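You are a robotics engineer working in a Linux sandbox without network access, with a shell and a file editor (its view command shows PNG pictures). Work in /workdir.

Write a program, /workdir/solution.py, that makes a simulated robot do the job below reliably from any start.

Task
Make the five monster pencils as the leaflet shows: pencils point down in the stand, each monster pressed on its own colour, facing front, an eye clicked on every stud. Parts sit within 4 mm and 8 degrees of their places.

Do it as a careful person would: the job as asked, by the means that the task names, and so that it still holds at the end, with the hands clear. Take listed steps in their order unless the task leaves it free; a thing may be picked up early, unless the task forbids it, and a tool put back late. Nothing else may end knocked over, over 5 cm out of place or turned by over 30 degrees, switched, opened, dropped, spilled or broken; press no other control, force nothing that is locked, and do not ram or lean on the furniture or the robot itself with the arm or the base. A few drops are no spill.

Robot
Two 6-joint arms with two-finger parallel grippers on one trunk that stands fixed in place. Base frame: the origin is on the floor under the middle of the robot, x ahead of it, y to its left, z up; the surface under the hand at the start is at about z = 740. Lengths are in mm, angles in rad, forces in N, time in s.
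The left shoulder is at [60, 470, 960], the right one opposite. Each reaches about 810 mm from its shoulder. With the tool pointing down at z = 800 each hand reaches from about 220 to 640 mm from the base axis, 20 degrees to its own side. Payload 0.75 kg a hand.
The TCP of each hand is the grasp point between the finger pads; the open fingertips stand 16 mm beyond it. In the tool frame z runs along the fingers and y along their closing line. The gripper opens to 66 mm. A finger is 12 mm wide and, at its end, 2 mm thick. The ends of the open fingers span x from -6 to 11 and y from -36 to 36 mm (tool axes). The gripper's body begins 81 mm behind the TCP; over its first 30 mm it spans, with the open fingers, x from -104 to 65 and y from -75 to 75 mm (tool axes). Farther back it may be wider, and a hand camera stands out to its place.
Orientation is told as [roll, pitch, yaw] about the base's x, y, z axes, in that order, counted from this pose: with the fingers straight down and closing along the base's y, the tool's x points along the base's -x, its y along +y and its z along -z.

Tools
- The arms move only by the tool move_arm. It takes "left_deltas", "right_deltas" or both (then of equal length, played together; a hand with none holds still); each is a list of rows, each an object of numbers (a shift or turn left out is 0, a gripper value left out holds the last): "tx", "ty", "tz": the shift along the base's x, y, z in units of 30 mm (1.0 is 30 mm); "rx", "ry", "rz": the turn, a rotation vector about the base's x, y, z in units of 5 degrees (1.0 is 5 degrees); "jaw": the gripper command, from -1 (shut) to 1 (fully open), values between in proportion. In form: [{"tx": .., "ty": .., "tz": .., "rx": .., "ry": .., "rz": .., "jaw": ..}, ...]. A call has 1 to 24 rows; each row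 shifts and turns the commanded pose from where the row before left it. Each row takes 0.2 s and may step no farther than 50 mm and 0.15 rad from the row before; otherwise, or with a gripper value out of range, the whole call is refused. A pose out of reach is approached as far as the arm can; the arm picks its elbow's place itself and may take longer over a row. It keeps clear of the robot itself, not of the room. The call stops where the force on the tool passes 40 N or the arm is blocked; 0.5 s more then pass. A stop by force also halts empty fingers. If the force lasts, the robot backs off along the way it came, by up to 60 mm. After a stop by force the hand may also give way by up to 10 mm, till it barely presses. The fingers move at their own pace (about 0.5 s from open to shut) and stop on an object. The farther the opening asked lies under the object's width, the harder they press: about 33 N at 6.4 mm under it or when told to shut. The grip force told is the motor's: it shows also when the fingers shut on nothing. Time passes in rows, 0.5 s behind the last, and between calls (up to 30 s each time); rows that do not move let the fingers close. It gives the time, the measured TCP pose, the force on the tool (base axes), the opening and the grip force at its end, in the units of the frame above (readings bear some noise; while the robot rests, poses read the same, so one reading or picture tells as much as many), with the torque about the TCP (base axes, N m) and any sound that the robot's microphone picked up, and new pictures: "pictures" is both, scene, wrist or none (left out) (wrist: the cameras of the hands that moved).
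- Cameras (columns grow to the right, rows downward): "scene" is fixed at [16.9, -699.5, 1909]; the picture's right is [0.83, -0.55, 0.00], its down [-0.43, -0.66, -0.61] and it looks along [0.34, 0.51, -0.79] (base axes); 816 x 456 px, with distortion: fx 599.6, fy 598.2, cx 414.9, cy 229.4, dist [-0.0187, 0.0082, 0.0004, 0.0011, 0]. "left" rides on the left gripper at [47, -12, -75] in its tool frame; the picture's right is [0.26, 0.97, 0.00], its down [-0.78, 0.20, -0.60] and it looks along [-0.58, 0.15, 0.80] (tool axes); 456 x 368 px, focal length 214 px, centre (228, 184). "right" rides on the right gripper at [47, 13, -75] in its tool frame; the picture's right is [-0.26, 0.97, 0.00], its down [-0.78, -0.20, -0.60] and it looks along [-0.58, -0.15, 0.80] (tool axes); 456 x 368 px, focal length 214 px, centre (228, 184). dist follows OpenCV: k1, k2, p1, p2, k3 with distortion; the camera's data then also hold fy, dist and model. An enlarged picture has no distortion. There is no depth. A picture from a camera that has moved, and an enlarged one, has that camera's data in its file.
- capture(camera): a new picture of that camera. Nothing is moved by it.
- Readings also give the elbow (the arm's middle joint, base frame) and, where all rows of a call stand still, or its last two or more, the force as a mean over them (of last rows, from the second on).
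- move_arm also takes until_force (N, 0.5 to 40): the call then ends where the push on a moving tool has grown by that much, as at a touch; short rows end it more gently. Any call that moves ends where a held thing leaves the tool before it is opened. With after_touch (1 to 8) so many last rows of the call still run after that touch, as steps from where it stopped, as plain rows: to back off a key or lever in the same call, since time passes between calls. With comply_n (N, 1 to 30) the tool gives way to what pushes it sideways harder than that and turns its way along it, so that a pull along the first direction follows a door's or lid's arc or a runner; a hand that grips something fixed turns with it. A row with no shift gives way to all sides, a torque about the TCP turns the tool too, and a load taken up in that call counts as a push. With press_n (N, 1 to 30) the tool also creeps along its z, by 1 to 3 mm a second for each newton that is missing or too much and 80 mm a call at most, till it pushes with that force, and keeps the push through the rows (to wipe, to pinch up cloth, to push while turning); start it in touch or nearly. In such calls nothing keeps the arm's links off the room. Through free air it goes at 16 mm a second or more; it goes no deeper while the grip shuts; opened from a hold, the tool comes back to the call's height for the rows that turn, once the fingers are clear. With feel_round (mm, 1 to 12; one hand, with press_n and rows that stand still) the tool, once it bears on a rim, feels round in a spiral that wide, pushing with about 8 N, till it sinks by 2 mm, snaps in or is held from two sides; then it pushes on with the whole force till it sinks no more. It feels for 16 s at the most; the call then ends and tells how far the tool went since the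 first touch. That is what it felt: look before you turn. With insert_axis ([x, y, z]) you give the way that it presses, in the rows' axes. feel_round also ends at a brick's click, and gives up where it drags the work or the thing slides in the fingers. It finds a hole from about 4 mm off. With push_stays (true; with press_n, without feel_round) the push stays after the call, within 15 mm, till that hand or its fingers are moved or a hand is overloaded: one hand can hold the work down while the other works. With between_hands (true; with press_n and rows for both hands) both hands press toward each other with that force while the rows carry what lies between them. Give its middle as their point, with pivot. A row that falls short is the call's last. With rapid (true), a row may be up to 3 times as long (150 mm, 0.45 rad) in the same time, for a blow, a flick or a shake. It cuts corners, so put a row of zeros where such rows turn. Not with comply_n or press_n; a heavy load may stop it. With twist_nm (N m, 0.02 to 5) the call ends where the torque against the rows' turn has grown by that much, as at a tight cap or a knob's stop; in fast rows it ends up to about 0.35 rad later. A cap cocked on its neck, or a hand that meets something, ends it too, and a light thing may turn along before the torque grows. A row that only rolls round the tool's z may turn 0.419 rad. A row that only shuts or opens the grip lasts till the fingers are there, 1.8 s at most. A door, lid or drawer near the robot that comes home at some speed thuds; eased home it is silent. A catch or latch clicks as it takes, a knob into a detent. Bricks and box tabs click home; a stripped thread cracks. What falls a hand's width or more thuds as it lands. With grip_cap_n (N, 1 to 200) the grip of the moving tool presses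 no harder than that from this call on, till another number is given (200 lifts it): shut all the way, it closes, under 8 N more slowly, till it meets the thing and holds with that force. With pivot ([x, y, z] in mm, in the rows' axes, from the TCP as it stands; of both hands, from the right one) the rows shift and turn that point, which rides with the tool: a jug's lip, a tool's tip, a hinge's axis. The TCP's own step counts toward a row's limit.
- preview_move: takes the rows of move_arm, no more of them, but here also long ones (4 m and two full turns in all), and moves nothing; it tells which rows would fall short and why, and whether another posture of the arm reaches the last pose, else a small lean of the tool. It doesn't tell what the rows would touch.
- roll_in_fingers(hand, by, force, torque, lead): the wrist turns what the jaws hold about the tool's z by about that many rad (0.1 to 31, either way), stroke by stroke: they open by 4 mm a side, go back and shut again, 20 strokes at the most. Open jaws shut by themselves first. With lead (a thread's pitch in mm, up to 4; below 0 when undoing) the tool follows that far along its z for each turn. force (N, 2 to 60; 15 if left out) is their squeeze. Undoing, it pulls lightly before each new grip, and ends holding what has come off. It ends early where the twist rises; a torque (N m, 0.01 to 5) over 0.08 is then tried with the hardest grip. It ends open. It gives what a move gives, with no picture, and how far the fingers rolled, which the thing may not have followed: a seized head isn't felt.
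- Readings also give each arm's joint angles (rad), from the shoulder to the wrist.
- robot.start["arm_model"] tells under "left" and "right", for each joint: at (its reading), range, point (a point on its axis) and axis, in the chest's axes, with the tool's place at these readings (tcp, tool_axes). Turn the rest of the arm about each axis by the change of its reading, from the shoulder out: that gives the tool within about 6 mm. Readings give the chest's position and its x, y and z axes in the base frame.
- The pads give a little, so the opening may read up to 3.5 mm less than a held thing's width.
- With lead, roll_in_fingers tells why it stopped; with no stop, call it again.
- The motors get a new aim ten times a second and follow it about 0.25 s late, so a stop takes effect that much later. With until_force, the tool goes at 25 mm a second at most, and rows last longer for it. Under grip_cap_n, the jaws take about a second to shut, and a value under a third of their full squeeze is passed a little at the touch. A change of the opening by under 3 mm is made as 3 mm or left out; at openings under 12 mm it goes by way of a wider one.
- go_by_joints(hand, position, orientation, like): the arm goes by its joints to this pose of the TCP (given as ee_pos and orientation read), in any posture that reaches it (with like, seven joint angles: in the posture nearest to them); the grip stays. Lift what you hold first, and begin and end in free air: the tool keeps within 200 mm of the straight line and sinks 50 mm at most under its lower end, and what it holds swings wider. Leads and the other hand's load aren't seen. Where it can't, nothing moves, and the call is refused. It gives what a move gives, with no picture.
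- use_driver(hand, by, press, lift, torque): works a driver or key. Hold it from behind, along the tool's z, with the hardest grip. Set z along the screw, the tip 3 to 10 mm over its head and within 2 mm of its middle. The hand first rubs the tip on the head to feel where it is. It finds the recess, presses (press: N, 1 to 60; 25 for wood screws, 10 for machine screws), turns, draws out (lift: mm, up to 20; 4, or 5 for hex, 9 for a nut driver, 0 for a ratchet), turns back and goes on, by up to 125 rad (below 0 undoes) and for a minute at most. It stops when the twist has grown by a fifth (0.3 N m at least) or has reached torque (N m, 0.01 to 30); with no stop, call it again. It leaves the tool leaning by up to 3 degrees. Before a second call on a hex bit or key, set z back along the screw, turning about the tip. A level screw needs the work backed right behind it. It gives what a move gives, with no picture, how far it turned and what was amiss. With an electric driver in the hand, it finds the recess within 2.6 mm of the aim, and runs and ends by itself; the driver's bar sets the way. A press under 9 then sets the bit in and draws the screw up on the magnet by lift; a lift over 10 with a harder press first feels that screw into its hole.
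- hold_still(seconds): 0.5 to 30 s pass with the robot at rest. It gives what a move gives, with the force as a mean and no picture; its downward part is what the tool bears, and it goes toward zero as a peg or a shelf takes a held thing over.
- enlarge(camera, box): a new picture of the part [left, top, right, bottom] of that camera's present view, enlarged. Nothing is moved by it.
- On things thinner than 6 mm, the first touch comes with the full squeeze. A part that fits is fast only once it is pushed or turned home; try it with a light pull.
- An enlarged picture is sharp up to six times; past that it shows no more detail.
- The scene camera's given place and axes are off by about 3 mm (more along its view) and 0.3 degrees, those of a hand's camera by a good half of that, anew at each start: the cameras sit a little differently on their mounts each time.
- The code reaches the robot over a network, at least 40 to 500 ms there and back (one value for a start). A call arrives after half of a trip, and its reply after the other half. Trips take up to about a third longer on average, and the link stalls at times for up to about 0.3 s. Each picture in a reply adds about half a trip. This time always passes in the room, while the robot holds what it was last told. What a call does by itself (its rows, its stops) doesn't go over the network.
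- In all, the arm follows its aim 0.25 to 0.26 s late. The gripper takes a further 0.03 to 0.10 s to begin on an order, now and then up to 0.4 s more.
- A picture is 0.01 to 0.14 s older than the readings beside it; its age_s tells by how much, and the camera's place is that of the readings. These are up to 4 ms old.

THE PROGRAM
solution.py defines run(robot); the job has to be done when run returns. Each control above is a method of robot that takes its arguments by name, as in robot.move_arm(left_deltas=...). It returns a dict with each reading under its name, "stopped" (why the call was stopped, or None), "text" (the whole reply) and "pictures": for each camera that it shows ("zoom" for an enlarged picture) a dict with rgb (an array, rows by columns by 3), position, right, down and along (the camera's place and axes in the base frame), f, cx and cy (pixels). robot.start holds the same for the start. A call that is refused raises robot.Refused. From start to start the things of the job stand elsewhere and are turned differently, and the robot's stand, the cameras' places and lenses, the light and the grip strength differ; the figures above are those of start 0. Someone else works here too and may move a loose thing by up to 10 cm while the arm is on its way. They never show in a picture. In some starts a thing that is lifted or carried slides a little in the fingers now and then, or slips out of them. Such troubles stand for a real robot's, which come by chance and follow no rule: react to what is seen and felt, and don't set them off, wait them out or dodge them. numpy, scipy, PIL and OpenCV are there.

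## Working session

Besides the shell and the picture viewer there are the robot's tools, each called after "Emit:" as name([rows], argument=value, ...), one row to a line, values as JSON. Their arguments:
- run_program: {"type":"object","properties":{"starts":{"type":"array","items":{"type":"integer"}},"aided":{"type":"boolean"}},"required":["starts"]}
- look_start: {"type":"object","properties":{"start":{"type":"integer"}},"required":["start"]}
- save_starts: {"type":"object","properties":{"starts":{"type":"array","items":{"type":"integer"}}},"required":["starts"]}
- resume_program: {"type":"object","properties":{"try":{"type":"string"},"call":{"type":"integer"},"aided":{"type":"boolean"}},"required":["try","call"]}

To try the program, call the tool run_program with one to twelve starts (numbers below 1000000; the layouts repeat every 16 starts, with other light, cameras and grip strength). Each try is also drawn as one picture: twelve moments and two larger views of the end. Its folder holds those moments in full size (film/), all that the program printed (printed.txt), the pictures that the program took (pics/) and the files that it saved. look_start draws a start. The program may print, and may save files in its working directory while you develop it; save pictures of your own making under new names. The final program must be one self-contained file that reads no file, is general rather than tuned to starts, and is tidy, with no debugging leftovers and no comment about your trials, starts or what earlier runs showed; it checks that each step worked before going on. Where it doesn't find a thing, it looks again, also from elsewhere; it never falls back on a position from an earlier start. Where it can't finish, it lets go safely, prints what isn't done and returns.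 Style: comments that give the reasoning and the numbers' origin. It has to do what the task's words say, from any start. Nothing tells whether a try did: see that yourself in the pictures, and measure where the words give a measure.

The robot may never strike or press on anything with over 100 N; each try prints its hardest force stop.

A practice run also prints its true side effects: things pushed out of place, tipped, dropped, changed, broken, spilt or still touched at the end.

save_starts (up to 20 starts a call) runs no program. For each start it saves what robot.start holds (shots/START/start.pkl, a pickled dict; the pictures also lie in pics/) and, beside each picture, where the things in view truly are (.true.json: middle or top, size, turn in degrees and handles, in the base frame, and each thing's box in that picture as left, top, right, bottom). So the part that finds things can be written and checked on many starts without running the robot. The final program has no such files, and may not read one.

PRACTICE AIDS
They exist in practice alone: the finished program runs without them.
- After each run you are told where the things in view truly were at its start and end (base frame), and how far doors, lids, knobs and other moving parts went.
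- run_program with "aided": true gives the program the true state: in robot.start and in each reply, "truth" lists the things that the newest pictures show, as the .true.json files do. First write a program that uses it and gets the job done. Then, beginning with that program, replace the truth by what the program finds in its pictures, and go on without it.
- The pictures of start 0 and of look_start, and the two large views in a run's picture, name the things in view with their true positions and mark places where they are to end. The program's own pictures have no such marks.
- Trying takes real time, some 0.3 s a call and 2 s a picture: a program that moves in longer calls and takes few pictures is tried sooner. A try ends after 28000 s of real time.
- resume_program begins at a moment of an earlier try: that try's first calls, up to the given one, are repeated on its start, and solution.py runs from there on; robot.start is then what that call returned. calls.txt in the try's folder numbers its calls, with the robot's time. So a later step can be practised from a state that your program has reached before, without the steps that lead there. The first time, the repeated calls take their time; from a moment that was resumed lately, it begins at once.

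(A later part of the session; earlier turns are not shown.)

Emit:
run_program(starts=[209,210,214,223], aided=true)

```text
start 209: the program ran to its end; ended at 6653 s after 3186 calls; force stops 0; side effects: none; picture: runs/043_start209/film.png
truly, at the start (base frame, mm): class pencil middle [457.0, 347.0, 767.0], turned -90.0 degrees; class pencil middle [457.0, 233.0, 767.0], turned -90.0 degrees; class pencil middle [457.0, 385.0, 767.0], turned -90.0 degrees; class pencil middle [457.0, 309.0, 767.0], turned -90.0 degrees; class pencil middle [457.0, 271.0, 767.0], turned -90.0 degrees; knitted monster middle [480.0, -242.0, 792.0], turned -81.0 degrees; snap-on eye middle [382.0, -120.0, 758.0], turned -65.0 degrees; knitted monster middle [565.0, -205.0, 792.0], turned -90.0 degrees; snap-on eye middle [382.0, -172.0, 758.0], turned -107.0 degrees; snap-on eye middle [382.0, -223.0, 758.0], turned -126.0 degrees; knitted monster middle [480.0, -317.0, 792.0], turned -93.0 degrees; snap-on eye middle [382.0, -276.0, 758.0], turned -97.0 degrees; snap-on eye middle [327.0, -145.0, 758.0], turned -126.0 degrees; knitted monster middle [565.0, -355.0, 792.0], turned -104.0 degrees; snap-on eye middle [327.0, -199.0, 758.0], turned -50.0 degrees; knitted monster middle [565.0, -280.0, 792.0], turned -85.0 degrees
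truly, at the end (base frame, mm): class pencil middle [477.0, 150.0, 842.0], turned -89.0 degrees; class pencil middle [475.0, -50.0, 842.0], turned -119.0 degrees; class pencil middle [478.0, -108.0, 842.0], turned -119.0 degrees; knitted monster middle [483.0, 147.0, 929.0], turned -87.0 degrees; snap-on eye middle [485.0, 146.0, 960.0], turned -87.0 degrees; knitted monster middle [475.0, -57.0, 929.0], turned -90.0 degrees; snap-on eye middle [473.0, -59.0, 961.0], turned -90.0 degrees; knitted monster middle [480.0, -102.0, 929.0], turned -92.0 degrees; snap-on eye middle [480.0, -89.0, 960.0], turned -89.0 degrees; snap-on eye middle [480.0, -110.0, 961.0], turned -91.0 degrees; red jumper middle [483.0, -649.0, 767.0], its own corners (two of the hem, then the upper outer ends) [[492.0, -556.0, 745.0], [535.0, -761.0, 742.0], [472.0, -670.0, 741.0], [460.0, -657.0, 741.0]], the middle of its top edge [555.0, -674.0, 742.0], 15% lying open
Trouble: the purple monster has slid in the fingers
Trouble: the purple monster has slid in the fingers
Trouble: the purple monster has slid in the fingers
Trouble: the purple monster has slid in the fingers
Trouble: the purple monster has slid in the fingers
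Trouble: the purple monster has slid in the fingers
Trouble: the purple monster has slid in the fingers
Trouble: the red monster is not in the right hand
Trouble: the right arm was stopped: stopped in row 3 (right hand): the held thing left the tool; the commanded pose is now the measured one
Trouble: the red monster is not in the right hand
Trouble: the white eye is not in the right hand

start 210: the program ran to its end; ended at 4329 s after 1903 calls; force stops 0; side effects: none; picture: runs/043_start210/film.png
truly, at the start (base frame, mm): class pencil middle [457.0, 397.0, 767.0], turned -90.0 degrees; class pencil middle [457.0, 283.0, 767.0], turned -90.0 degrees; class pencil middle [457.0, 435.0, 767.0], turned -90.0 degrees; class pencil middle [457.0, 359.0, 767.0], turned -90.0 degrees; class pencil middle [457.0, 321.0, 767.0], turned -90.0 degrees; knitted monster middle [480.0, -192.0, 792.0], turned -81.0 degrees; snap-on eye middle [382.0, -70.0, 758.0], turned -65.0 degrees; knitted monster middle [565.0, -155.0, 792.0], turned -90.0 degrees; snap-on eye middle [382.0, -122.0, 758.0], turned -107.0 degrees; snap-on eye middle [382.0, -173.0, 758.0], turned -126.0 degrees; knitted monster middle [480.0, -267.0, 792.0], turned -93.0 degrees; snap-on eye middle [382.0, -226.0, 758.0], turned -97.0 degrees; snap-on eye middle [311.0, -95.0, 758.0], turned -150.0 degrees; knitted monster middle [565.0, -305.0, 792.0], turned -104.0 degrees; snap-on eye middle [327.0, -149.0, 758.0], turned -50.0 degrees; knitted monster middle [565.0, -230.0, 792.0], turned -85.0 degrees
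truly, at the end (base frame, mm): class pencil middle [478.0, 203.0, 842.0], turned -90.0 degrees; class pencil middle [470.0, 137.0, 842.0], turned -90.0 degrees; class pencil middle [471.0, 2.0, 842.0], turned -90.0 degrees; class pencil middle [476.0, -66.0, 842.0], turned -120.0 degrees; knitted monster middle [485.0, 206.0, 929.0], turned -89.0 degrees; snap-on eye middle [460.0, 131.0, 961.0], turned -90.0 degrees; knitted monster middle [464.0, 140.0, 929.0], turned -92.0 degrees; snap-on eye middle [461.0, 152.0, 960.0], turned -96.0 degrees; snap-on eye middle [475.0, 74.0, 961.0], turned -94.0 degrees; knitted monster middle [475.0, 64.0, 929.0], turned -92.0 degrees; snap-on eye middle [448.0, -190.0, 758.0], turned -78.0 degrees; snap-on eye middle [486.0, 207.0, 960.0], turned -90.0 degrees; knitted monster middle [466.0, -2.0, 929.0], turned -90.0 degrees; snap-on eye middle [474.0, 53.0, 961.0], turned -94.0 degrees; knitted monster middle [479.0, -71.0, 929.0], turned -90.0 degrees; snap-on eye middle [463.0, -3.0, 961.0], turned -90.0 degrees
Trouble: the white eye is not in the right hand
Trouble: the red monster is not as it should be
Trouble: no hand can bring the white eye to its place
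Trouble: no hand can bring the white eye to its place
Trouble: the white eye is not in the right hand
Trouble: the eye is not where it was
Trouble: the eye is not where it was
Trouble: the eye is not where it was
Trouble: no hand can get a look at [679. 225. 756.]
Trouble: no hand can get a look at [679. 225. 756.]
Trouble: no hand can get a look at [679. 225. 756.]

start 214: the program ran to its end; ended at 5492 s after 2440 calls; force stops 0; side effects: none; picture: runs/043_start214/film.png
truly, at the start (base frame, mm): class pencil middle [457.0, 447.0, 767.0], turned -90.0 degrees; class pencil middle [457.0, 333.0, 767.0], turned -90.0 degrees; class pencil middle [457.0, 485.0, 767.0], turned -90.0 degrees; class pencil middle [457.0, 409.0, 767.0], turned -90.0 degrees; class pencil middle [457.0, 371.0, 767.0], turned -90.0 degrees; knitted monster middle [480.0, -142.0, 792.0], turned -81.0 degrees; snap-on eye middle [382.0, -20.0, 758.0], turned -65.0 degrees; knitted monster middle [565.0, -105.0, 792.0], turned -90.0 degrees; snap-on eye middle [371.0, -70.0, 758.0], turned 173.0 degrees; snap-on eye middle [382.0, -123.0, 758.0], turned -126.0 degrees; knitted monster middle [480.0, -217.0, 792.0], turned -93.0 degrees; snap-on eye middle [382.0, -176.0, 758.0], turned -97.0 degrees; snap-on eye middle [327.0, -45.0, 758.0], turned -126.0 degrees; knitted monster middle [565.0, -255.0, 792.0], turned -104.0 degrees; snap-on eye middle [327.0, -99.0, 758.0], turned -50.0 degrees; knitted monster middle [565.0, -180.0, 792.0], turned -85.0 degrees
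truly, at the end (base frame, mm): class pencil middle [477.0, 250.0, 842.0], turned -90.0 degrees; class pencil middle [476.0, 190.0, 842.0], turned -60.0 degrees; class pencil middle [478.0, 118.0, 842.0], turned -90.0 degrees; class pencil middle [476.0, 58.0, 842.0], turned -60.0 degrees; class pencil middle [478.0, -11.0, 842.0], turned -90.0 degrees; knitted monster middle [481.0, 247.0, 929.0], turned -92.0 degrees; snap-on eye middle [478.0, 188.0, 961.0], turned -92.0 degrees; knitted monster middle [478.0, 196.0, 929.0], turned -91.0 degrees; snap-on eye middle [484.0, 125.0, 961.0], turned -97.0 degrees; snap-on eye middle [487.0, 103.0, 960.0], turned -84.0 degrees; knitted monster middle [484.0, 115.0, 929.0], turned -84.0 degrees; snap-on eye middle [479.0, 66.0, 960.0], turned -91.0 degrees; snap-on eye middle [482.0, 246.0, 961.0], turned -91.0 degrees; knitted monster middle [479.0, 64.0, 929.0], turned -90.0 degrees; snap-on eye middle [478.0, 209.0, 960.0], turned -87.0 degrees; knitted monster middle [484.0, -8.0, 929.0], turned -94.0 degrees
Trouble: the eye has slid in the fingers
Trouble: the eye has slid in the fingers
Trouble: the eye turned as the fingers closed
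Trouble: the eye has slid in the fingers
Trouble: the eye turned as the fingers closed
Trouble: the eye turned as the fingers closed
Trouble: the eye has slid in the fingers
Trouble: the eye has slid in the fingers
Trouble: the eye has slid in the fingers
Trouble: the eye turned as the fingers closed
Trouble: the eye has slid in the fingers
Trouble: the eye has slid in the fingers
Trouble: the eye has slid in the fingers

start 223: the program ran to its end; ended at 4695 s after 2233 calls; force stops 0; side effects: none; picture: runs/043_start223/film.png
truly, at the start (base frame, mm): class pencil middle [407.0, 447.0, 767.0], turned -90.0 degrees; class pencil middle [407.0, 333.0, 767.0], turned -90.0 degrees; class pencil middle [407.0, 485.0, 767.0], turned -90.0 degrees; class pencil middle [407.0, 409.0, 767.0], turned -90.0 degrees; class pencil middle [407.0, 371.0, 767.0], turned -90.0 degrees; knitted monster middle [430.0, -142.0, 792.0], turned -81.0 degrees; snap-on eye middle [332.0, -20.0, 758.0], turned -65.0 degrees; knitted monster middle [515.0, -105.0, 792.0], turned -90.0 degrees; snap-on eye middle [332.0, -72.0, 758.0], turned -107.0 degrees; snap-on eye middle [332.0, -123.0, 758.0], turned -126.0 degrees; knitted monster middle [430.0, -217.0, 792.0], turned -93.0 degrees; snap-on eye middle [332.0, -176.0, 758.0], turned -97.0 degrees; snap-on eye middle [277.0, -45.0, 758.0], turned -126.0 degrees; knitted monster middle [515.0, -255.0, 792.0], turned -104.0 degrees; snap-on eye middle [287.0, -96.0, 758.0], turned 123.0 degrees; knitted monster middle [515.0, -180.0, 792.0], turned -85.0 degrees
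truly, at the end (base frame, mm): class pencil middle [426.0, 248.0, 842.0], turned -60.0 degrees; class pencil middle [421.0, 52.0, 842.0], turned -91.0 degrees; class pencil middle [425.0, -9.0, 842.0], turned -116.0 degrees; knitted monster middle [429.0, 241.0, 929.0], turned -89.0 degrees; snap-on eye middle [429.0, 239.0, 960.0], turned -88.0 degrees; knitted monster middle [435.0, 191.0, 929.0], turned -89.0 degrees; snap-on eye middle [436.0, 181.0, 961.0], turned -89.0 degrees; snap-on eye middle [436.0, 203.0, 960.0], turned -97.0 degrees; knitted monster middle [414.0, 123.0, 929.0], turned -91.0 degrees; snap-on eye middle [414.0, 48.0, 961.0], turned -87.0 degrees; snap-on eye middle [410.0, 113.0, 961.0], turned -92.0 degrees; knitted monster middle [417.0, 49.0, 929.0], turned -87.0 degrees; snap-on eye middle [410.0, 135.0, 960.0], turned -94.0 degrees; knitted monster middle [428.0, -4.0, 929.0], turned -89.0 degrees; snap-on eye middle [427.0, 9.0, 960.0], turned -90.0 degrees; snap-on eye middle [428.0, -13.0, 961.0], turned -76.0 degrees
Trouble: the hole for the green pencil is not where it was
Trouble: the eye has slid in the fingers
Trouble: the eye has slid in the fingers
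Trouble: the eye has slid in the fingers
Trouble: the eye does not click onto the orange monster
Trouble: the thing at [267. 251. 757.] is not as expected
Trouble: the eye is not where it was
```

```bash
cd /workdir; grep -E "^==|TROUBLE|imprint|gripped|  grip |BLOCKED|CLICK|hover|choose|>>" runs/043_start209/o.txt | sed -n '/press_monster purple/,/turn_front purple/p' | cut -c1-190 | head -150
```

```text
== press_monster purple monster time 1139.5
  choose 3.1 3.1 None
  grip purple monster right az 72.0 tilt 52.0 slant 0.0 xz -0.79 cost 3.1
   imprint [1.2 0.6] 0.57 0.57
   gripped purple monster 33.6 [-0.1  0.4 -0.4] [ 0.3  1.2 -0.8] ('T', array([-6.2, -2.7,  1.3]), -1, 0)
   hover [ 7.1 -2.6  0.2] [0. 0. 0.] ('T', array([-4. , -2. ,  0.1]), 0, 1) ([478.0, 85.0, 842.0], 0.0, 3)
   imprint [ 0.3 -0.3] 0.56 0.56
   BLOCKED
   hover [ 8.8 -4.   0.5] [-0.5 -1.6  0. ] ('T', array([-1.4, -1.7,  0.1]), 1, 2) ([478.0, 84.0, 842.0], 0.0, 4)
   imprint [ 0.9 -0.3] 0.47 0.47
   BLOCKED
   hover [ 9.4 -5.   0.3] [ 0.5  1.6 -0. ] ('T', array([-0.9, -1.7, -0.5]), 2, 2) ([479.0, 84.0, 842.0], 0.0, 5)
   imprint [ 1.2 -0.6] 0.38 0.38
   BLOCKED
   hover [10.2 -3.6  0.1] [-1.6  0.5 -0. ] ('T', array([-1.8, -2.1, -0.2]), 3, 3) ([479.0, 84.0, 842.0], 0.0, 5)
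   imprint [ 1.8 -0.6] 0.27 0.2
TROUBLE the purple monster has slid in the fingers 656
== check_pencil purple pencil time 1455.2
== press_monster purple monster time 1475.7
  choose 3.0 3.0 None
  grip purple monster right az 72.0 tilt 52.0 slant 0.0 xz -0.79 cost 3.0
   imprint [1.8 0.6] 0.57 0.21
   gripped purple monster 33.2 [-0.3 -0.8 -0.1] [-0.5 -0.5  0.5] ('T', array([-4.9,  0.5,  0.6]), 1, 2)
   hover [ 9.8 -4.2  0.2] [0. 0. 0.] ('T', array([-3.4,  0.1, -0. ]), 1, 3) ([479.0, 84.0, 842.0], 0.0, 5)
   imprint [0. 0.] 0.55 0.55
   BLOCKED
   hover [ 9.5 -4.4 -0.1] [-0.5 -1.6  0. ] ('T', array([-2.7, -2.2,  0.2]), 3, 3) ([479.0, 84.0, 842.0], 0.0, 4)
   imprint [ 0.6 -0.3] 0.45 0.45
   BLOCKED
   hover [ 9.6 -4.6 -0. ] [ 0.5  1.6 -0. ] ('T', array([-1.5, -1.4,  0.2]), 3, 4) ([478.0, 84.0, 842.0], -1.0, 4)
   imprint [ 0.9 -0.3] 0.36 0.36
   BLOCKED
   hover [10.  -3.9 -0.3] [-1.6  0.5  0. ] ('T', array([-1.7, -1.9,  0.1]), 4, 4) ([479.0, 84.0, 842.0], 0.0, 4)
   imprint [ 1.2 -0.6] 0.32 0.32
   BLOCKED
   hover [ 7.5 -4.8  0.3] [ 1.6 -0.5 -0. ] ('T', array([-1.5, -1.1,  0.3]), 6, 4) ([478.0, 84.0, 842.0], 0.0, 4)
   imprint [ 2.1 -0.3] 0.22 0.07
TROUBLE the purple monster has slid in the fingers 857
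== check_pencil purple pencil time 1856.2
== press_monster purple monster time 1877.1
  choose 3.02 3.02 None
  grip purple monster right az 72.0 tilt 52.0 slant 0.0 xz -0.79 cost 3.02
   imprint [0.6 0. ] 0.53 0.53
   gripped purple monster 33.4 [ 0.1 -0.  -0.8] [ 0.4  0.9 -1.2] ('T', array([-5.3, -1.7,  0.7]), 1, 2)
   hover [ 8.8 -5.1  0.4] [0. 0. 0.] ('T', array([-4.2, -2. ,  0.4]), 1, 2) ([478.0, 84.0, 842.0], 0.0, 4)
   imprint [0. 0.] 0.48 0.48
   BLOCKED
   hover [ 9.7 -1.5  0.4] [-0.6 -1.6  0. ] ('T', array([-1.3, -2.4,  0.7]), 2, 3) ([479.0, 85.0, 842.0], 0.0, 4)
   imprint [ 0.6 -0.3] 0.46 0.46
   BLOCKED
   hover [ 9.4 -0.   0.2] [ 0.6  1.6 -0. ] ('T', array([-3.8, -0.9,  1. ]), 5, 4) ([478.0, 86.0, 842.0], -1.0, 4)
   imprint [ 1.5 -0.3] 0.29 0.25
   BLOCKED
   hover [ 9.3 -3.5  0.1] [-1.6  0.6 -0. ] ('T', array([-4.1, -1.3,  1. ]), 6, 4) ([478.0, 84.0, 842.0], 1.0, 4)
   imprint [ 2.1 -0.3] 0.24 0.08
TROUBLE the purple monster has slid in the fingers 1032
== check_pencil purple pencil time 2201.9
== press_monster purple monster time 2222.1
  choose 3.01 3.01 None
  grip purple monster right az 72.0 tilt 52.0 slant 0.0 xz -0.79 cost 3.01
   imprint [0.9 0.3] 0.59 0.59
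   gripped purple monster 33.2 [ 0.3 -0.2 -0. ] [ 0.3  0.4 -0.3] ('T', array([-4.5, -0.8,  0.4]), 1, 2)
   hover [ 9.6 -3.5  0. ] [0. 0. 0.] ('T', array([-3.7, -0.5,  0.1]), 2, 2) ([478.0, 84.0, 842.0], 0.0, 4)
   imprint [0. 0.] 0.51 0.51
   BLOCKED
   hover [10.  -4.3 -0.2] [-0.5 -1.6  0. ] ('T', array([-1.4, -1.9,  0.3]), 2, 3) ([479.0, 84.0, 842.0], 0.0, 5)
   imprint [ 0.6 -0.3] 0.48 0.48
   BLOCKED
   hover [ 9.8 -4.5  0.1] [ 0.5  1.6 -0. ] ('T', array([-1.9, -1.6, -0.1]), 5, 3) ([479.0, 84.0, 842.0], 0.0, 5)
   imprint [ 1.5 -0.3] 0.35 0.24
TROUBLE the purple monster has slid in the fingers 1164
== check_pencil purple pencil time 2470.7
== press_monster purple monster time 2491.8
  choose 3.01 3.01 None
  grip purple monster right az 72.0 tilt 52.0 slant 0.0 xz -0.79 cost 3.01
   imprint [1.5 0.3] 0.55 0.37
   gripped purple monster 33.2 [-0.  -0.2 -0.7] [-0.1 -0.1 -1.2] ('T', array([-3.7, -0.4,  0.7]), 1, 1)
   hover [10.1 -4.5 -0.3] [0. 0. 0.] ('T', array([-4.7, -1.5,  0.5]), 2, 2) ([479.0, 84.0, 842.0], 0.0, 5)
   imprint [0. 0.] 0.53 0.53
   BLOCKED
   hover [10.4 -4.3 -0.1] [-0.5 -1.6  0. ] ('T', array([-1.8, -1.4,  0.5]), 2, 3) ([479.0, 84.0, 842.0], 0.0, 5)
   imprint [ 0.6 -0.3] 0.44 0.44
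   BLOCKED
   hover [ 9.6 -3.4  0.1] [ 0.5  1.6 -0. ] ('T', array([-1.2, -1.6,  0.5]), 4, 3) ([478.0, 84.0, 842.0], 0.0, 4)
   imprint [ 0.9 -0.3] 0.43 0.43
   BLOCKED
   hover [ 8.4 -4.5 -0. ] [-1.6  0.5 -0. ] ('T', array([-1. , -1.8,  0.4]), 6, 4) ([478.0, 84.0, 842.0], 0.0, 4)
   imprint [ 1.8 -0.3] 0.26 0.17
TROUBLE the purple monster has slid in the fingers 1326
== check_pencil purple pencil time 2802.5
== press_monster purple monster time 2823.3
  choose 3.02 3.02 None
  grip purple monster right az 72.0 tilt 52.0 slant 0.0 xz -0.79 cost 3.02
   imprint [0.6 0. ] 0.57 0.57
   gripped purple monster 33.8 [-0.3  0.5 -0.6] [ 0.4  1.  -0.7] ('T', array([-4.6, -2.2, -0.5]), -1, 1)
   hover [ 9.5 -4.6  0.2] [0. 0. 0.] ('T', array([-4.3, -2. ,  0. ]), 0, 1) ([478.0, 84.0, 842.0], 0.0, 4)
   imprint [0. 0.] 0.51 0.51
   BLOCKED
   hover [ 9.  -4.2  0.3] [-0.5 -1.6  0. ] ('T', array([-2.3, -1.9, -0.3]), 1, 2) ([478.0, 84.0, 842.0], 1.0, 4)
   imprint [ 0.6 -0.3] 0.45 0.45
   BLOCKED
   hover [ 9.6 -2.6 -0. ] [ 0.5  1.6 -0. ] ('T', array([-1.3, -1. , -0.3]), 2, 2) ([478.0, 85.0, 842.0], 0.0, 4)
   imprint [ 0.9 -0.3] 0.36 0.36
   BLOCKED
   hover [ 9.  -4.6 -0.1] [-1.6  0.5  0. ] ('T', array([-1.4, -0.8, -0.5]), 3, 2) ([478.0, 84.0, 842.0], 0.0, 4)
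   imprint [ 1.5 -0.3] 0.28 0.24
   BLOCKED
   hover [ 9.4 -4.1 -0.2] [ 1.6 -0.5 -0. ] ('T', array([-1.7, -1.3, -0.2]), 4, 3) ([478.0, 84.0, 842.0], 0.0, 4)
   imprint [ 1.8 -0.6] 0.23 0.07
TROUBLE the purple monster has slid in the fingers 1530
== check_pencil purple pencil time 3209.6
== press_monster purple monster time 3230.6
  choose 3.0 3.0 None
  grip purple monster right az 72.0 tilt 52.0 slant 0.0 xz -0.79 cost 3.0
   imprint [ 0.  -0.3] 0.56 0.56
   gripped purple monster 33.2 [-0.4  0.8 -0.4] [-0.1 -0.7 -1.7] ('T', array([-3.4, -0.3,  0.3]), 1, 1)
   hover [ 9.2 -4.5  0.1] [0. 0. 0.] ('T', array([-3.9, -1.8, -0.3]), 1, 2) ([478.0, 84.0, 842.0], 0.0, 4)
   imprint [0. 0.] 0.5 0.5
   BLOCKED
   hover [ 9.2 -4.8  0.4] [-0.5 -1.6  0. ] ('T', array([-2.1, -1.6,  0.5]), 2, 3) ([478.0, 84.0, 842.0], 0.0, 5)
   imprint [ 0.6 -0.3] 0.47 0.47
   BLOCKED
   hover [ 8.6 -2.8 -0.3] [ 0.5  1.6 -0. ] ('T', array([-2.5, -1.9,  0.1]), 4, 4) ([478.0, 84.0, 842.0], -1.0, 4)
   imprint [ 1.2 -0.3] 0.31 0.31
   BLOCKED
   hover [ 8.3 -3.6  0.3] [-1.6  0.5  0. ] ('T', array([-1.7, -2. , -0.1]), 5, 4) ([478.0, 84.0, 842.0], 0.0, 4)
   imprint [ 1.8 -0.3] 0.26 0.15
TROUBLE the purple monster has slid in the fingers 1700
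== check_pencil purple pencil time 3547.3
== press_monster purple monster time 3567.9
  choose 3.01 3.01 None
  grip purple monster right az 72.0 tilt 52.0 slant 0.0 xz -0.79 cost 3.01
   imprint [1.8 0.6] 0.55 0.07
   gripped purple monster 33.4 [ 0.4 -0.4  0.3] [0.8 0.2 0. ] ('T', array([-4. , -1.1,  1.1]), 2, 2)
   hover [ 8.8 -3.4  0.2] [0. 0. 0.] ('T', array([-3.6, -2. ,  0.6]), 2, 2) ([478.0, 84.0, 842.0], 0.0, 4)
   imprint [0. 0.] 0.52 0.52
    >> 1789 heard: snap
   CLICK [  1.8   2.6 -26.6]
== turn_front purple monster time 3711.3
```

```bash
cd /workdir; grep -E "^==|TROUBLE|imprint|gripped|  grip |BLOCKED|CLICK|hover|choose|>>" runs/043_start214/o.txt | sed -n '/press_eye/,$p' | cut -c1-170 | grep -v ">> .*snap" | head -170
```

```text
== press_eye green monster time 2251.6
  choose 0.14 0.14 None
  grip white eye left az -30.0 tilt 20.0 slant 0.0 xz -0.34 cost 0.14
   imprint [0. 0.] 0.84 0.84
   gripped white eye 17.4 [0.3 0.4 0.5] [0.3 0.4 0.5] ('T', array([-1.1, -0.8, -0.5]), 0, 0)
   hover 0 [0. 0. 0.] ('T', array([-2.8,  1.3,  0.9]), 0, 0) ('T', array([-4.7,  0.3, -0.9]), 1, 2)
   imprint [0. 0.] 0.69 0.69
   CLICK [ 0.8 -0.5  0.6]
== press_eye purple monster time 2375.0
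  choose 0.34 0.34 None
  grip white eye left az -40.0 tilt 20.0 slant 0.0 xz -0.34 cost 0.34
   imprint [0.2 0.2] 0.65 0.65
   gripped white eye 17.1 [-0.4 -0.2 -0.6] [-0.2 -0.1 -0.5] ('T', array([-1.1,  1.2, -1.7]), 0, 0)
   hover 1 [0. 0. 0.] ('T', array([-3. ,  0.8, -0.6]), 0, 1) ('T', array([-3.8,  3.3,  0.4]), -1, 5)
   imprint [-0.2  0. ] 0.47 0.47
   CLICK [ 1.4 -1.6 -2.1]
== press_eye purple monster time 2470.0
  choose 2.43 2.43 None
  grip white eye left az -130.0 tilt 28.0 slant 0.0 xz -0.47 cost 2.43
   imprint [ 0.5 -0.3] 0.37 0.37
   gripped white eye 17.1 [-0.5  0.5 -0.2] [-0.7  1.1 -0.4] ('T', array([-0.8,  0.2,  0.3]), -3, 2)
   hover 0 [0. 0. 0.] ('T', array([-4.2, -0.3,  1.2]), -3, 2) ('T', array([-4.5, -0.8, -1.6]), -1, 5)
   imprint [-0.2 -0.2] 0.19 0.19
   CLICK [2.1 0.2 0.6]
== press_eye orange monster time 2602.6
  choose 1.21 1.21 None
  grip white eye left az -30.0 tilt 36.0 slant 0.0 xz -0.59 cost 1.21
   imprint [ 0.3 -0.9] 0.65 0.47
   gripped white eye 17.4 [ 0.5 -0.2 -0.3] [-0.1  0.3 -0.7] ('T', array([-1.2, -0.1, -0.4]), 1, 0)
   hover 1 [0. 0. 0.] ('T', array([-1.9,  1.2, -0.1]), 0, 0) ('T', array([-4.2,  1.1, -0.9]), 1, 3)
   imprint [0. 0.] 0.48 0.48
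   CLICK [ 1.  -0.   0.1]
== press_eye orange monster time 2724.6
  choose 2.12 4.63 (array([325. , -37. , 757.7]), np.float64(-30.0))
  grip white eye right az 150.0 tilt 12.0 slant 0.0 xz -0.21 cost 0.23
   imprint [0. 0.] 0.8 0.8
   gripped white eye 17.4 [-0.3  0.3 -0. ] [-0.3  0.3 -0. ] ('T', array([-2.7,  0.6, -0.7]), -359, 0)
  choose 0.97 0.97 None
  grip white eye left az -40.0 tilt 20.0 slant 5.07 xz -0.33 cost 0.97
   imprint [ 1.4 -0.9] 0.5 0.05
   gripped white eye 17.4 [-0.3  0.2 -0.1] [-0.6  1.8 -0.5] ('T', array([-1.6, -3.9, -1. ]), 3, 2)
   hover 0 [0. 0. 0.] ('T', array([-0.4,  0.5, -0.6]), 6, 3) ('T', array([-3.4, -0.7, -0.3]), 0, 3)
   imprint [0.  0.2] 0.28 0.28
   BLOCKED
   hover 0 [0. 0. 0.] ('T', array([ 0.4,  0.2, -0.2]), 6, 4) ('T', array([-2.7, -0.4, -0.8]), 0, 3)
   imprint [0.  0.2] 0.26 0.26
   imprint [0.  0.2] 0.27 0.27
   imprint [0.  0.2] 0.27 0.27
   imprint [0.  0.2] 0.27 0.27
   imprint [0.  0.2] 0.27 0.27
   imprint [0.  0.2] 0.27 0.27
   CLICK [-0.2 -1.8 -1.6]
== press_eye blue monster time 2994.2
  choose 2.69 2.69 None
  grip white eye right az 30.0 tilt 52.0 slant 0.0 xz -0.79 cost 2.69
   imprint [ 0.9 -0.7] 0.7 0.61
   gripped white eye 17.4 [ 0.2  0.  -0.6] [-0.6  0.7 -1. ] ('T', array([-1.4,  1.4,  1.5]), 1, 0)
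   hover 0 [0. 0. 0.] ('T', array([-2.3,  2.7,  1.7]), 25, 1) ('T', array([-3.3,  4.2,  0.1]), 2, 5)
   imprint [2.8 0.9] 0.17 0.06
TROUBLE the eye has slid in the fingers 1387
== turn_front blue monster time 3137.2
== press_eye blue monster time 3167.3
  choose 1.26 1.26 None
  grip white eye right az 40.0 tilt 52.0 slant 0.0 xz -0.79 cost 1.26
   imprint [ 0.9 -0.9] 0.8 0.55
   gripped white eye 17.1 [ 0.2 -0.   0.8] [-0.8  0.6  0.4] ('T', array([-4.9,  3.5,  2. ]), 1, 0)
   hover 0 [0. 0. 0.] ('T', array([-1.2,  3.4,  1.5]), 1, 1) ('T', array([-2.9,  4.7, -0.3]), 1, 5)
   imprint [0. 0.] 0.57 0.57
   CLICK [0.6 0.6 1.1]
== press_eye red monster time 3298.2
  choose 2.17 2.17 None
  grip white eye left az -50.0 tilt 36.0 slant 0.0 xz -0.59 cost 2.17
   imprint [ 0.5 -0.9] 0.58 0.57
   gripped white eye 17.1 [-0.3  0.4  0. ] [-0.9  1.1 -0.4] False
   hover 1 [0. 0. 0.] False ('T', array([-1.1,  2.8, -1.3]), 1, 5)
   imprint [0.5 1.2] 0.4 0.12
TROUBLE the eye has slid in the fingers 1521
== turn_front red monster time 3412.2
== press_eye red monster time 3444.7
  choose 0.7 0.7 None
  grip white eye left az -40.0 tilt 44.0 slant 0.0 xz -0.69 cost 0.7
   imprint [ 1.  -1.6] 0.52 0.09
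   gripped white eye 17.1 [-0.2  0.2 -0.5] [-1.2  1.6 -1.2] False
   hover 1 [0. 0. 0.] False ('T', array([-2.2,  3.1, -0.6]), 1, 5)
   imprint [0.  0.2] 0.36 0.36
   CLICK [ 2.3 -0.   0.4]
== press_eye red monster time 3569.7
  choose 2.74 12.09 (array([305. ,  43. , 757.7]), np.float64(-90.0))
  grip white eye right az 170.0 tilt 12.0 slant 0.0 xz -0.21 cost 0.27
   imprint [ 0.2 -0.3] 0.58 0.58
   gripped white eye 17.1 [ 0.4  0.2 -0. ] [ 0.1  0.3 -0.2] False
  choose 1.47 1.47 None
  grip white eye left az -50.0 tilt 44.0 slant 0.0 xz -0.69 cost 1.47
   imprint [ 3.1 -2.1] 0.4 0.09
   gripped white eye 17.1 [ 0.3 -0.1 -0.3] [-0.6  3.5 -1.3] False
TROUBLE the eye turned as the fingers closed 1692
== press_eye red monster time 3742.0
  choose 1.63 1.63 None
  grip white eye left az -50.0 tilt 36.0 slant 0.0 xz -0.59 cost 1.63
   imprint [ 2.8 -1.8] 0.48 0.06
   gripped white eye 17.1 [-0.1 -0.1 -0.1] [-0.8  3.1 -0.9] False
   hover 0 [0. 0. 0.] False ('T', array([-1.7,  1.3, -1.7]), 0, 5)
   imprint [0.  0.2] 0.18 0.18
   BLOCKED
   hover 0 [0. 0. 0.] False ('T', array([-2.2,  0.7, -1. ]), -1, 5)
   imprint [0.  0.2] 0.17 0.17
TROUBLE the eye has slid in the fingers 1760
== turn_front red monster time 3902.8
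  grip red monster right az 84.0 tilt 40.0 slant 0.0 xz -0.64 cost 1.85
   imprint [-3.3 -0.3] 0.76 0.11
   gripped red monster 31.2 [-0.1 -0.4 -0.3] [ 0.5 -0.3  0.3] ('T', array([-3.1,  6.1, -0.8]), -2, 5)
== press_eye red monster time 4019.7
  choose 1.45 1.45 None
  grip white eye left az -50.0 tilt 44.0 slant 0.0 xz -0.69 cost 1.45
   imprint [ 3.5 -2.3] 0.4 0.1
   gripped white eye 17.1 [-0.2  0.  -0.8] [-1.2  4.  -1.9] False
TROUBLE the eye turned as the fingers closed 1854
== press_eye red monster time 4095.9
  choose 1.45 1.45 None
  grip white eye left az -50.0 tilt 44.0 slant 0.0 xz -0.69 cost 1.45
   imprint [ 3.5 -2.1] 0.42 0.08
   gripped white eye 17.1 [ 0.4 -0.4 -0.2] [-0.5  3.5 -1.2] False
TROUBLE the eye turned as the fingers closed 1881
== press_eye red monster time 4165.4
  choose 1.46 1.46 None
  grip white eye left az -50.0 tilt 44.0 slant 0.0 xz -0.69 cost 1.46
   imprint [ 2.4 -1.4] 0.49 0.05
   gripped white eye 17.1 [ 0.1  0.3 -0.3] [-0.4  3.  -1. ] False
   hover 0 [0. 0. 0.] False ('T', array([-2.6,  1.9, -1.3]), -2, 4)
   imprint [-3.1  3.3] 0.15 0.09
TROUBLE the eye has slid in the fingers 1906
== turn_front red monster time 4333.1
== press_eye red monster time 4370.7
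  choose 1.43 1.43 None
  grip white eye left az -50.0 tilt 44.0 slant 0.0 xz -0.69 cost 1.43
   imprint [ 2.1 -2.1] 0.47 0.09
   gripped white eye 17.1 [0.5 0.3 0.2] [-0.7  2.8 -0.7] False
   hover 0 [0. 0. 0.] False ('T', array([-1.4,  1.7, -1. ]), 1, 4)
   imprint [0. 0.] 0.14 0.14
TROUBLE the eye has slid in the fingers 1995
== turn_front red monster time 4494.1
== press_eye red monster time 4524.3
  choose 1.45 1.45 None
  grip white eye left az -50.0 tilt 44.0 slant 0.0 xz -0.69 cost 1.45
   imprint [ 2.8 -2.1] 0.48 0.09
   gripped white eye 17.1 [0.4 0.1 0.8] [-0.6  3.3 -0.1] False
   hover 0 [0. 0. 0.] False ('T', array([-1.5,  1.3, -2. ]), 1, 4)
   imprint [2.1 7. ] 0.13 0.07
TROUBLE the eye has slid in the fingers 2057
== turn_front red monster time 4652.2
  grip red monster right az 90.0 tilt 46.0 slant 0.0 xz -0.72 cost 1.78
   imprint [-0.3  0. ] 0.87 0.87
   gripped red monster 30.9 [-0.2  0.1 -0.1] [-0.3  0.1  0.1] ('T', array([-3.3,  2.7,  2.4]), -3, 4)
== press_eye red monster time 4764.8
  choose 1.39 1.39 None
  grip white eye left az -50.0 tilt 44.0 slant 0.0 xz -0.69 cost 1.39
   imprint [ 3.5 -2.8] 0.31 0.09
   gripped white eye 17.1 [-0.8 -0.6 -0.4] [-2.2  3.5 -1.7] False
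TROUBLE the eye turned as the fingers closed 2150
== press_eye red monster time 4845.2
  choose 1.39 1.39 None
  grip white eye left az -50.0 tilt 44.0 slant 0.0 xz -0.69 cost 1.39
   imprint [ 1.8 -1.8] 0.48 0.09
   gripped white eye 17.1 [0.4 0.6 0. ] [-0.6  2.8 -0.8] False
   hover 0 [0. 0. 0.] False ('T', array([-2.5,  1.8, -1.4]), -2, 4)
   imprint [0. 0.] 0.2 0.2
   BLOCKED
   hover 0 [0. 0. 0.] False ('T', array([-1.4,  1. , -1.4]), 0, 5)
   imprint [0.2 0. ] 0.18 0.18
   BLOCKED
```

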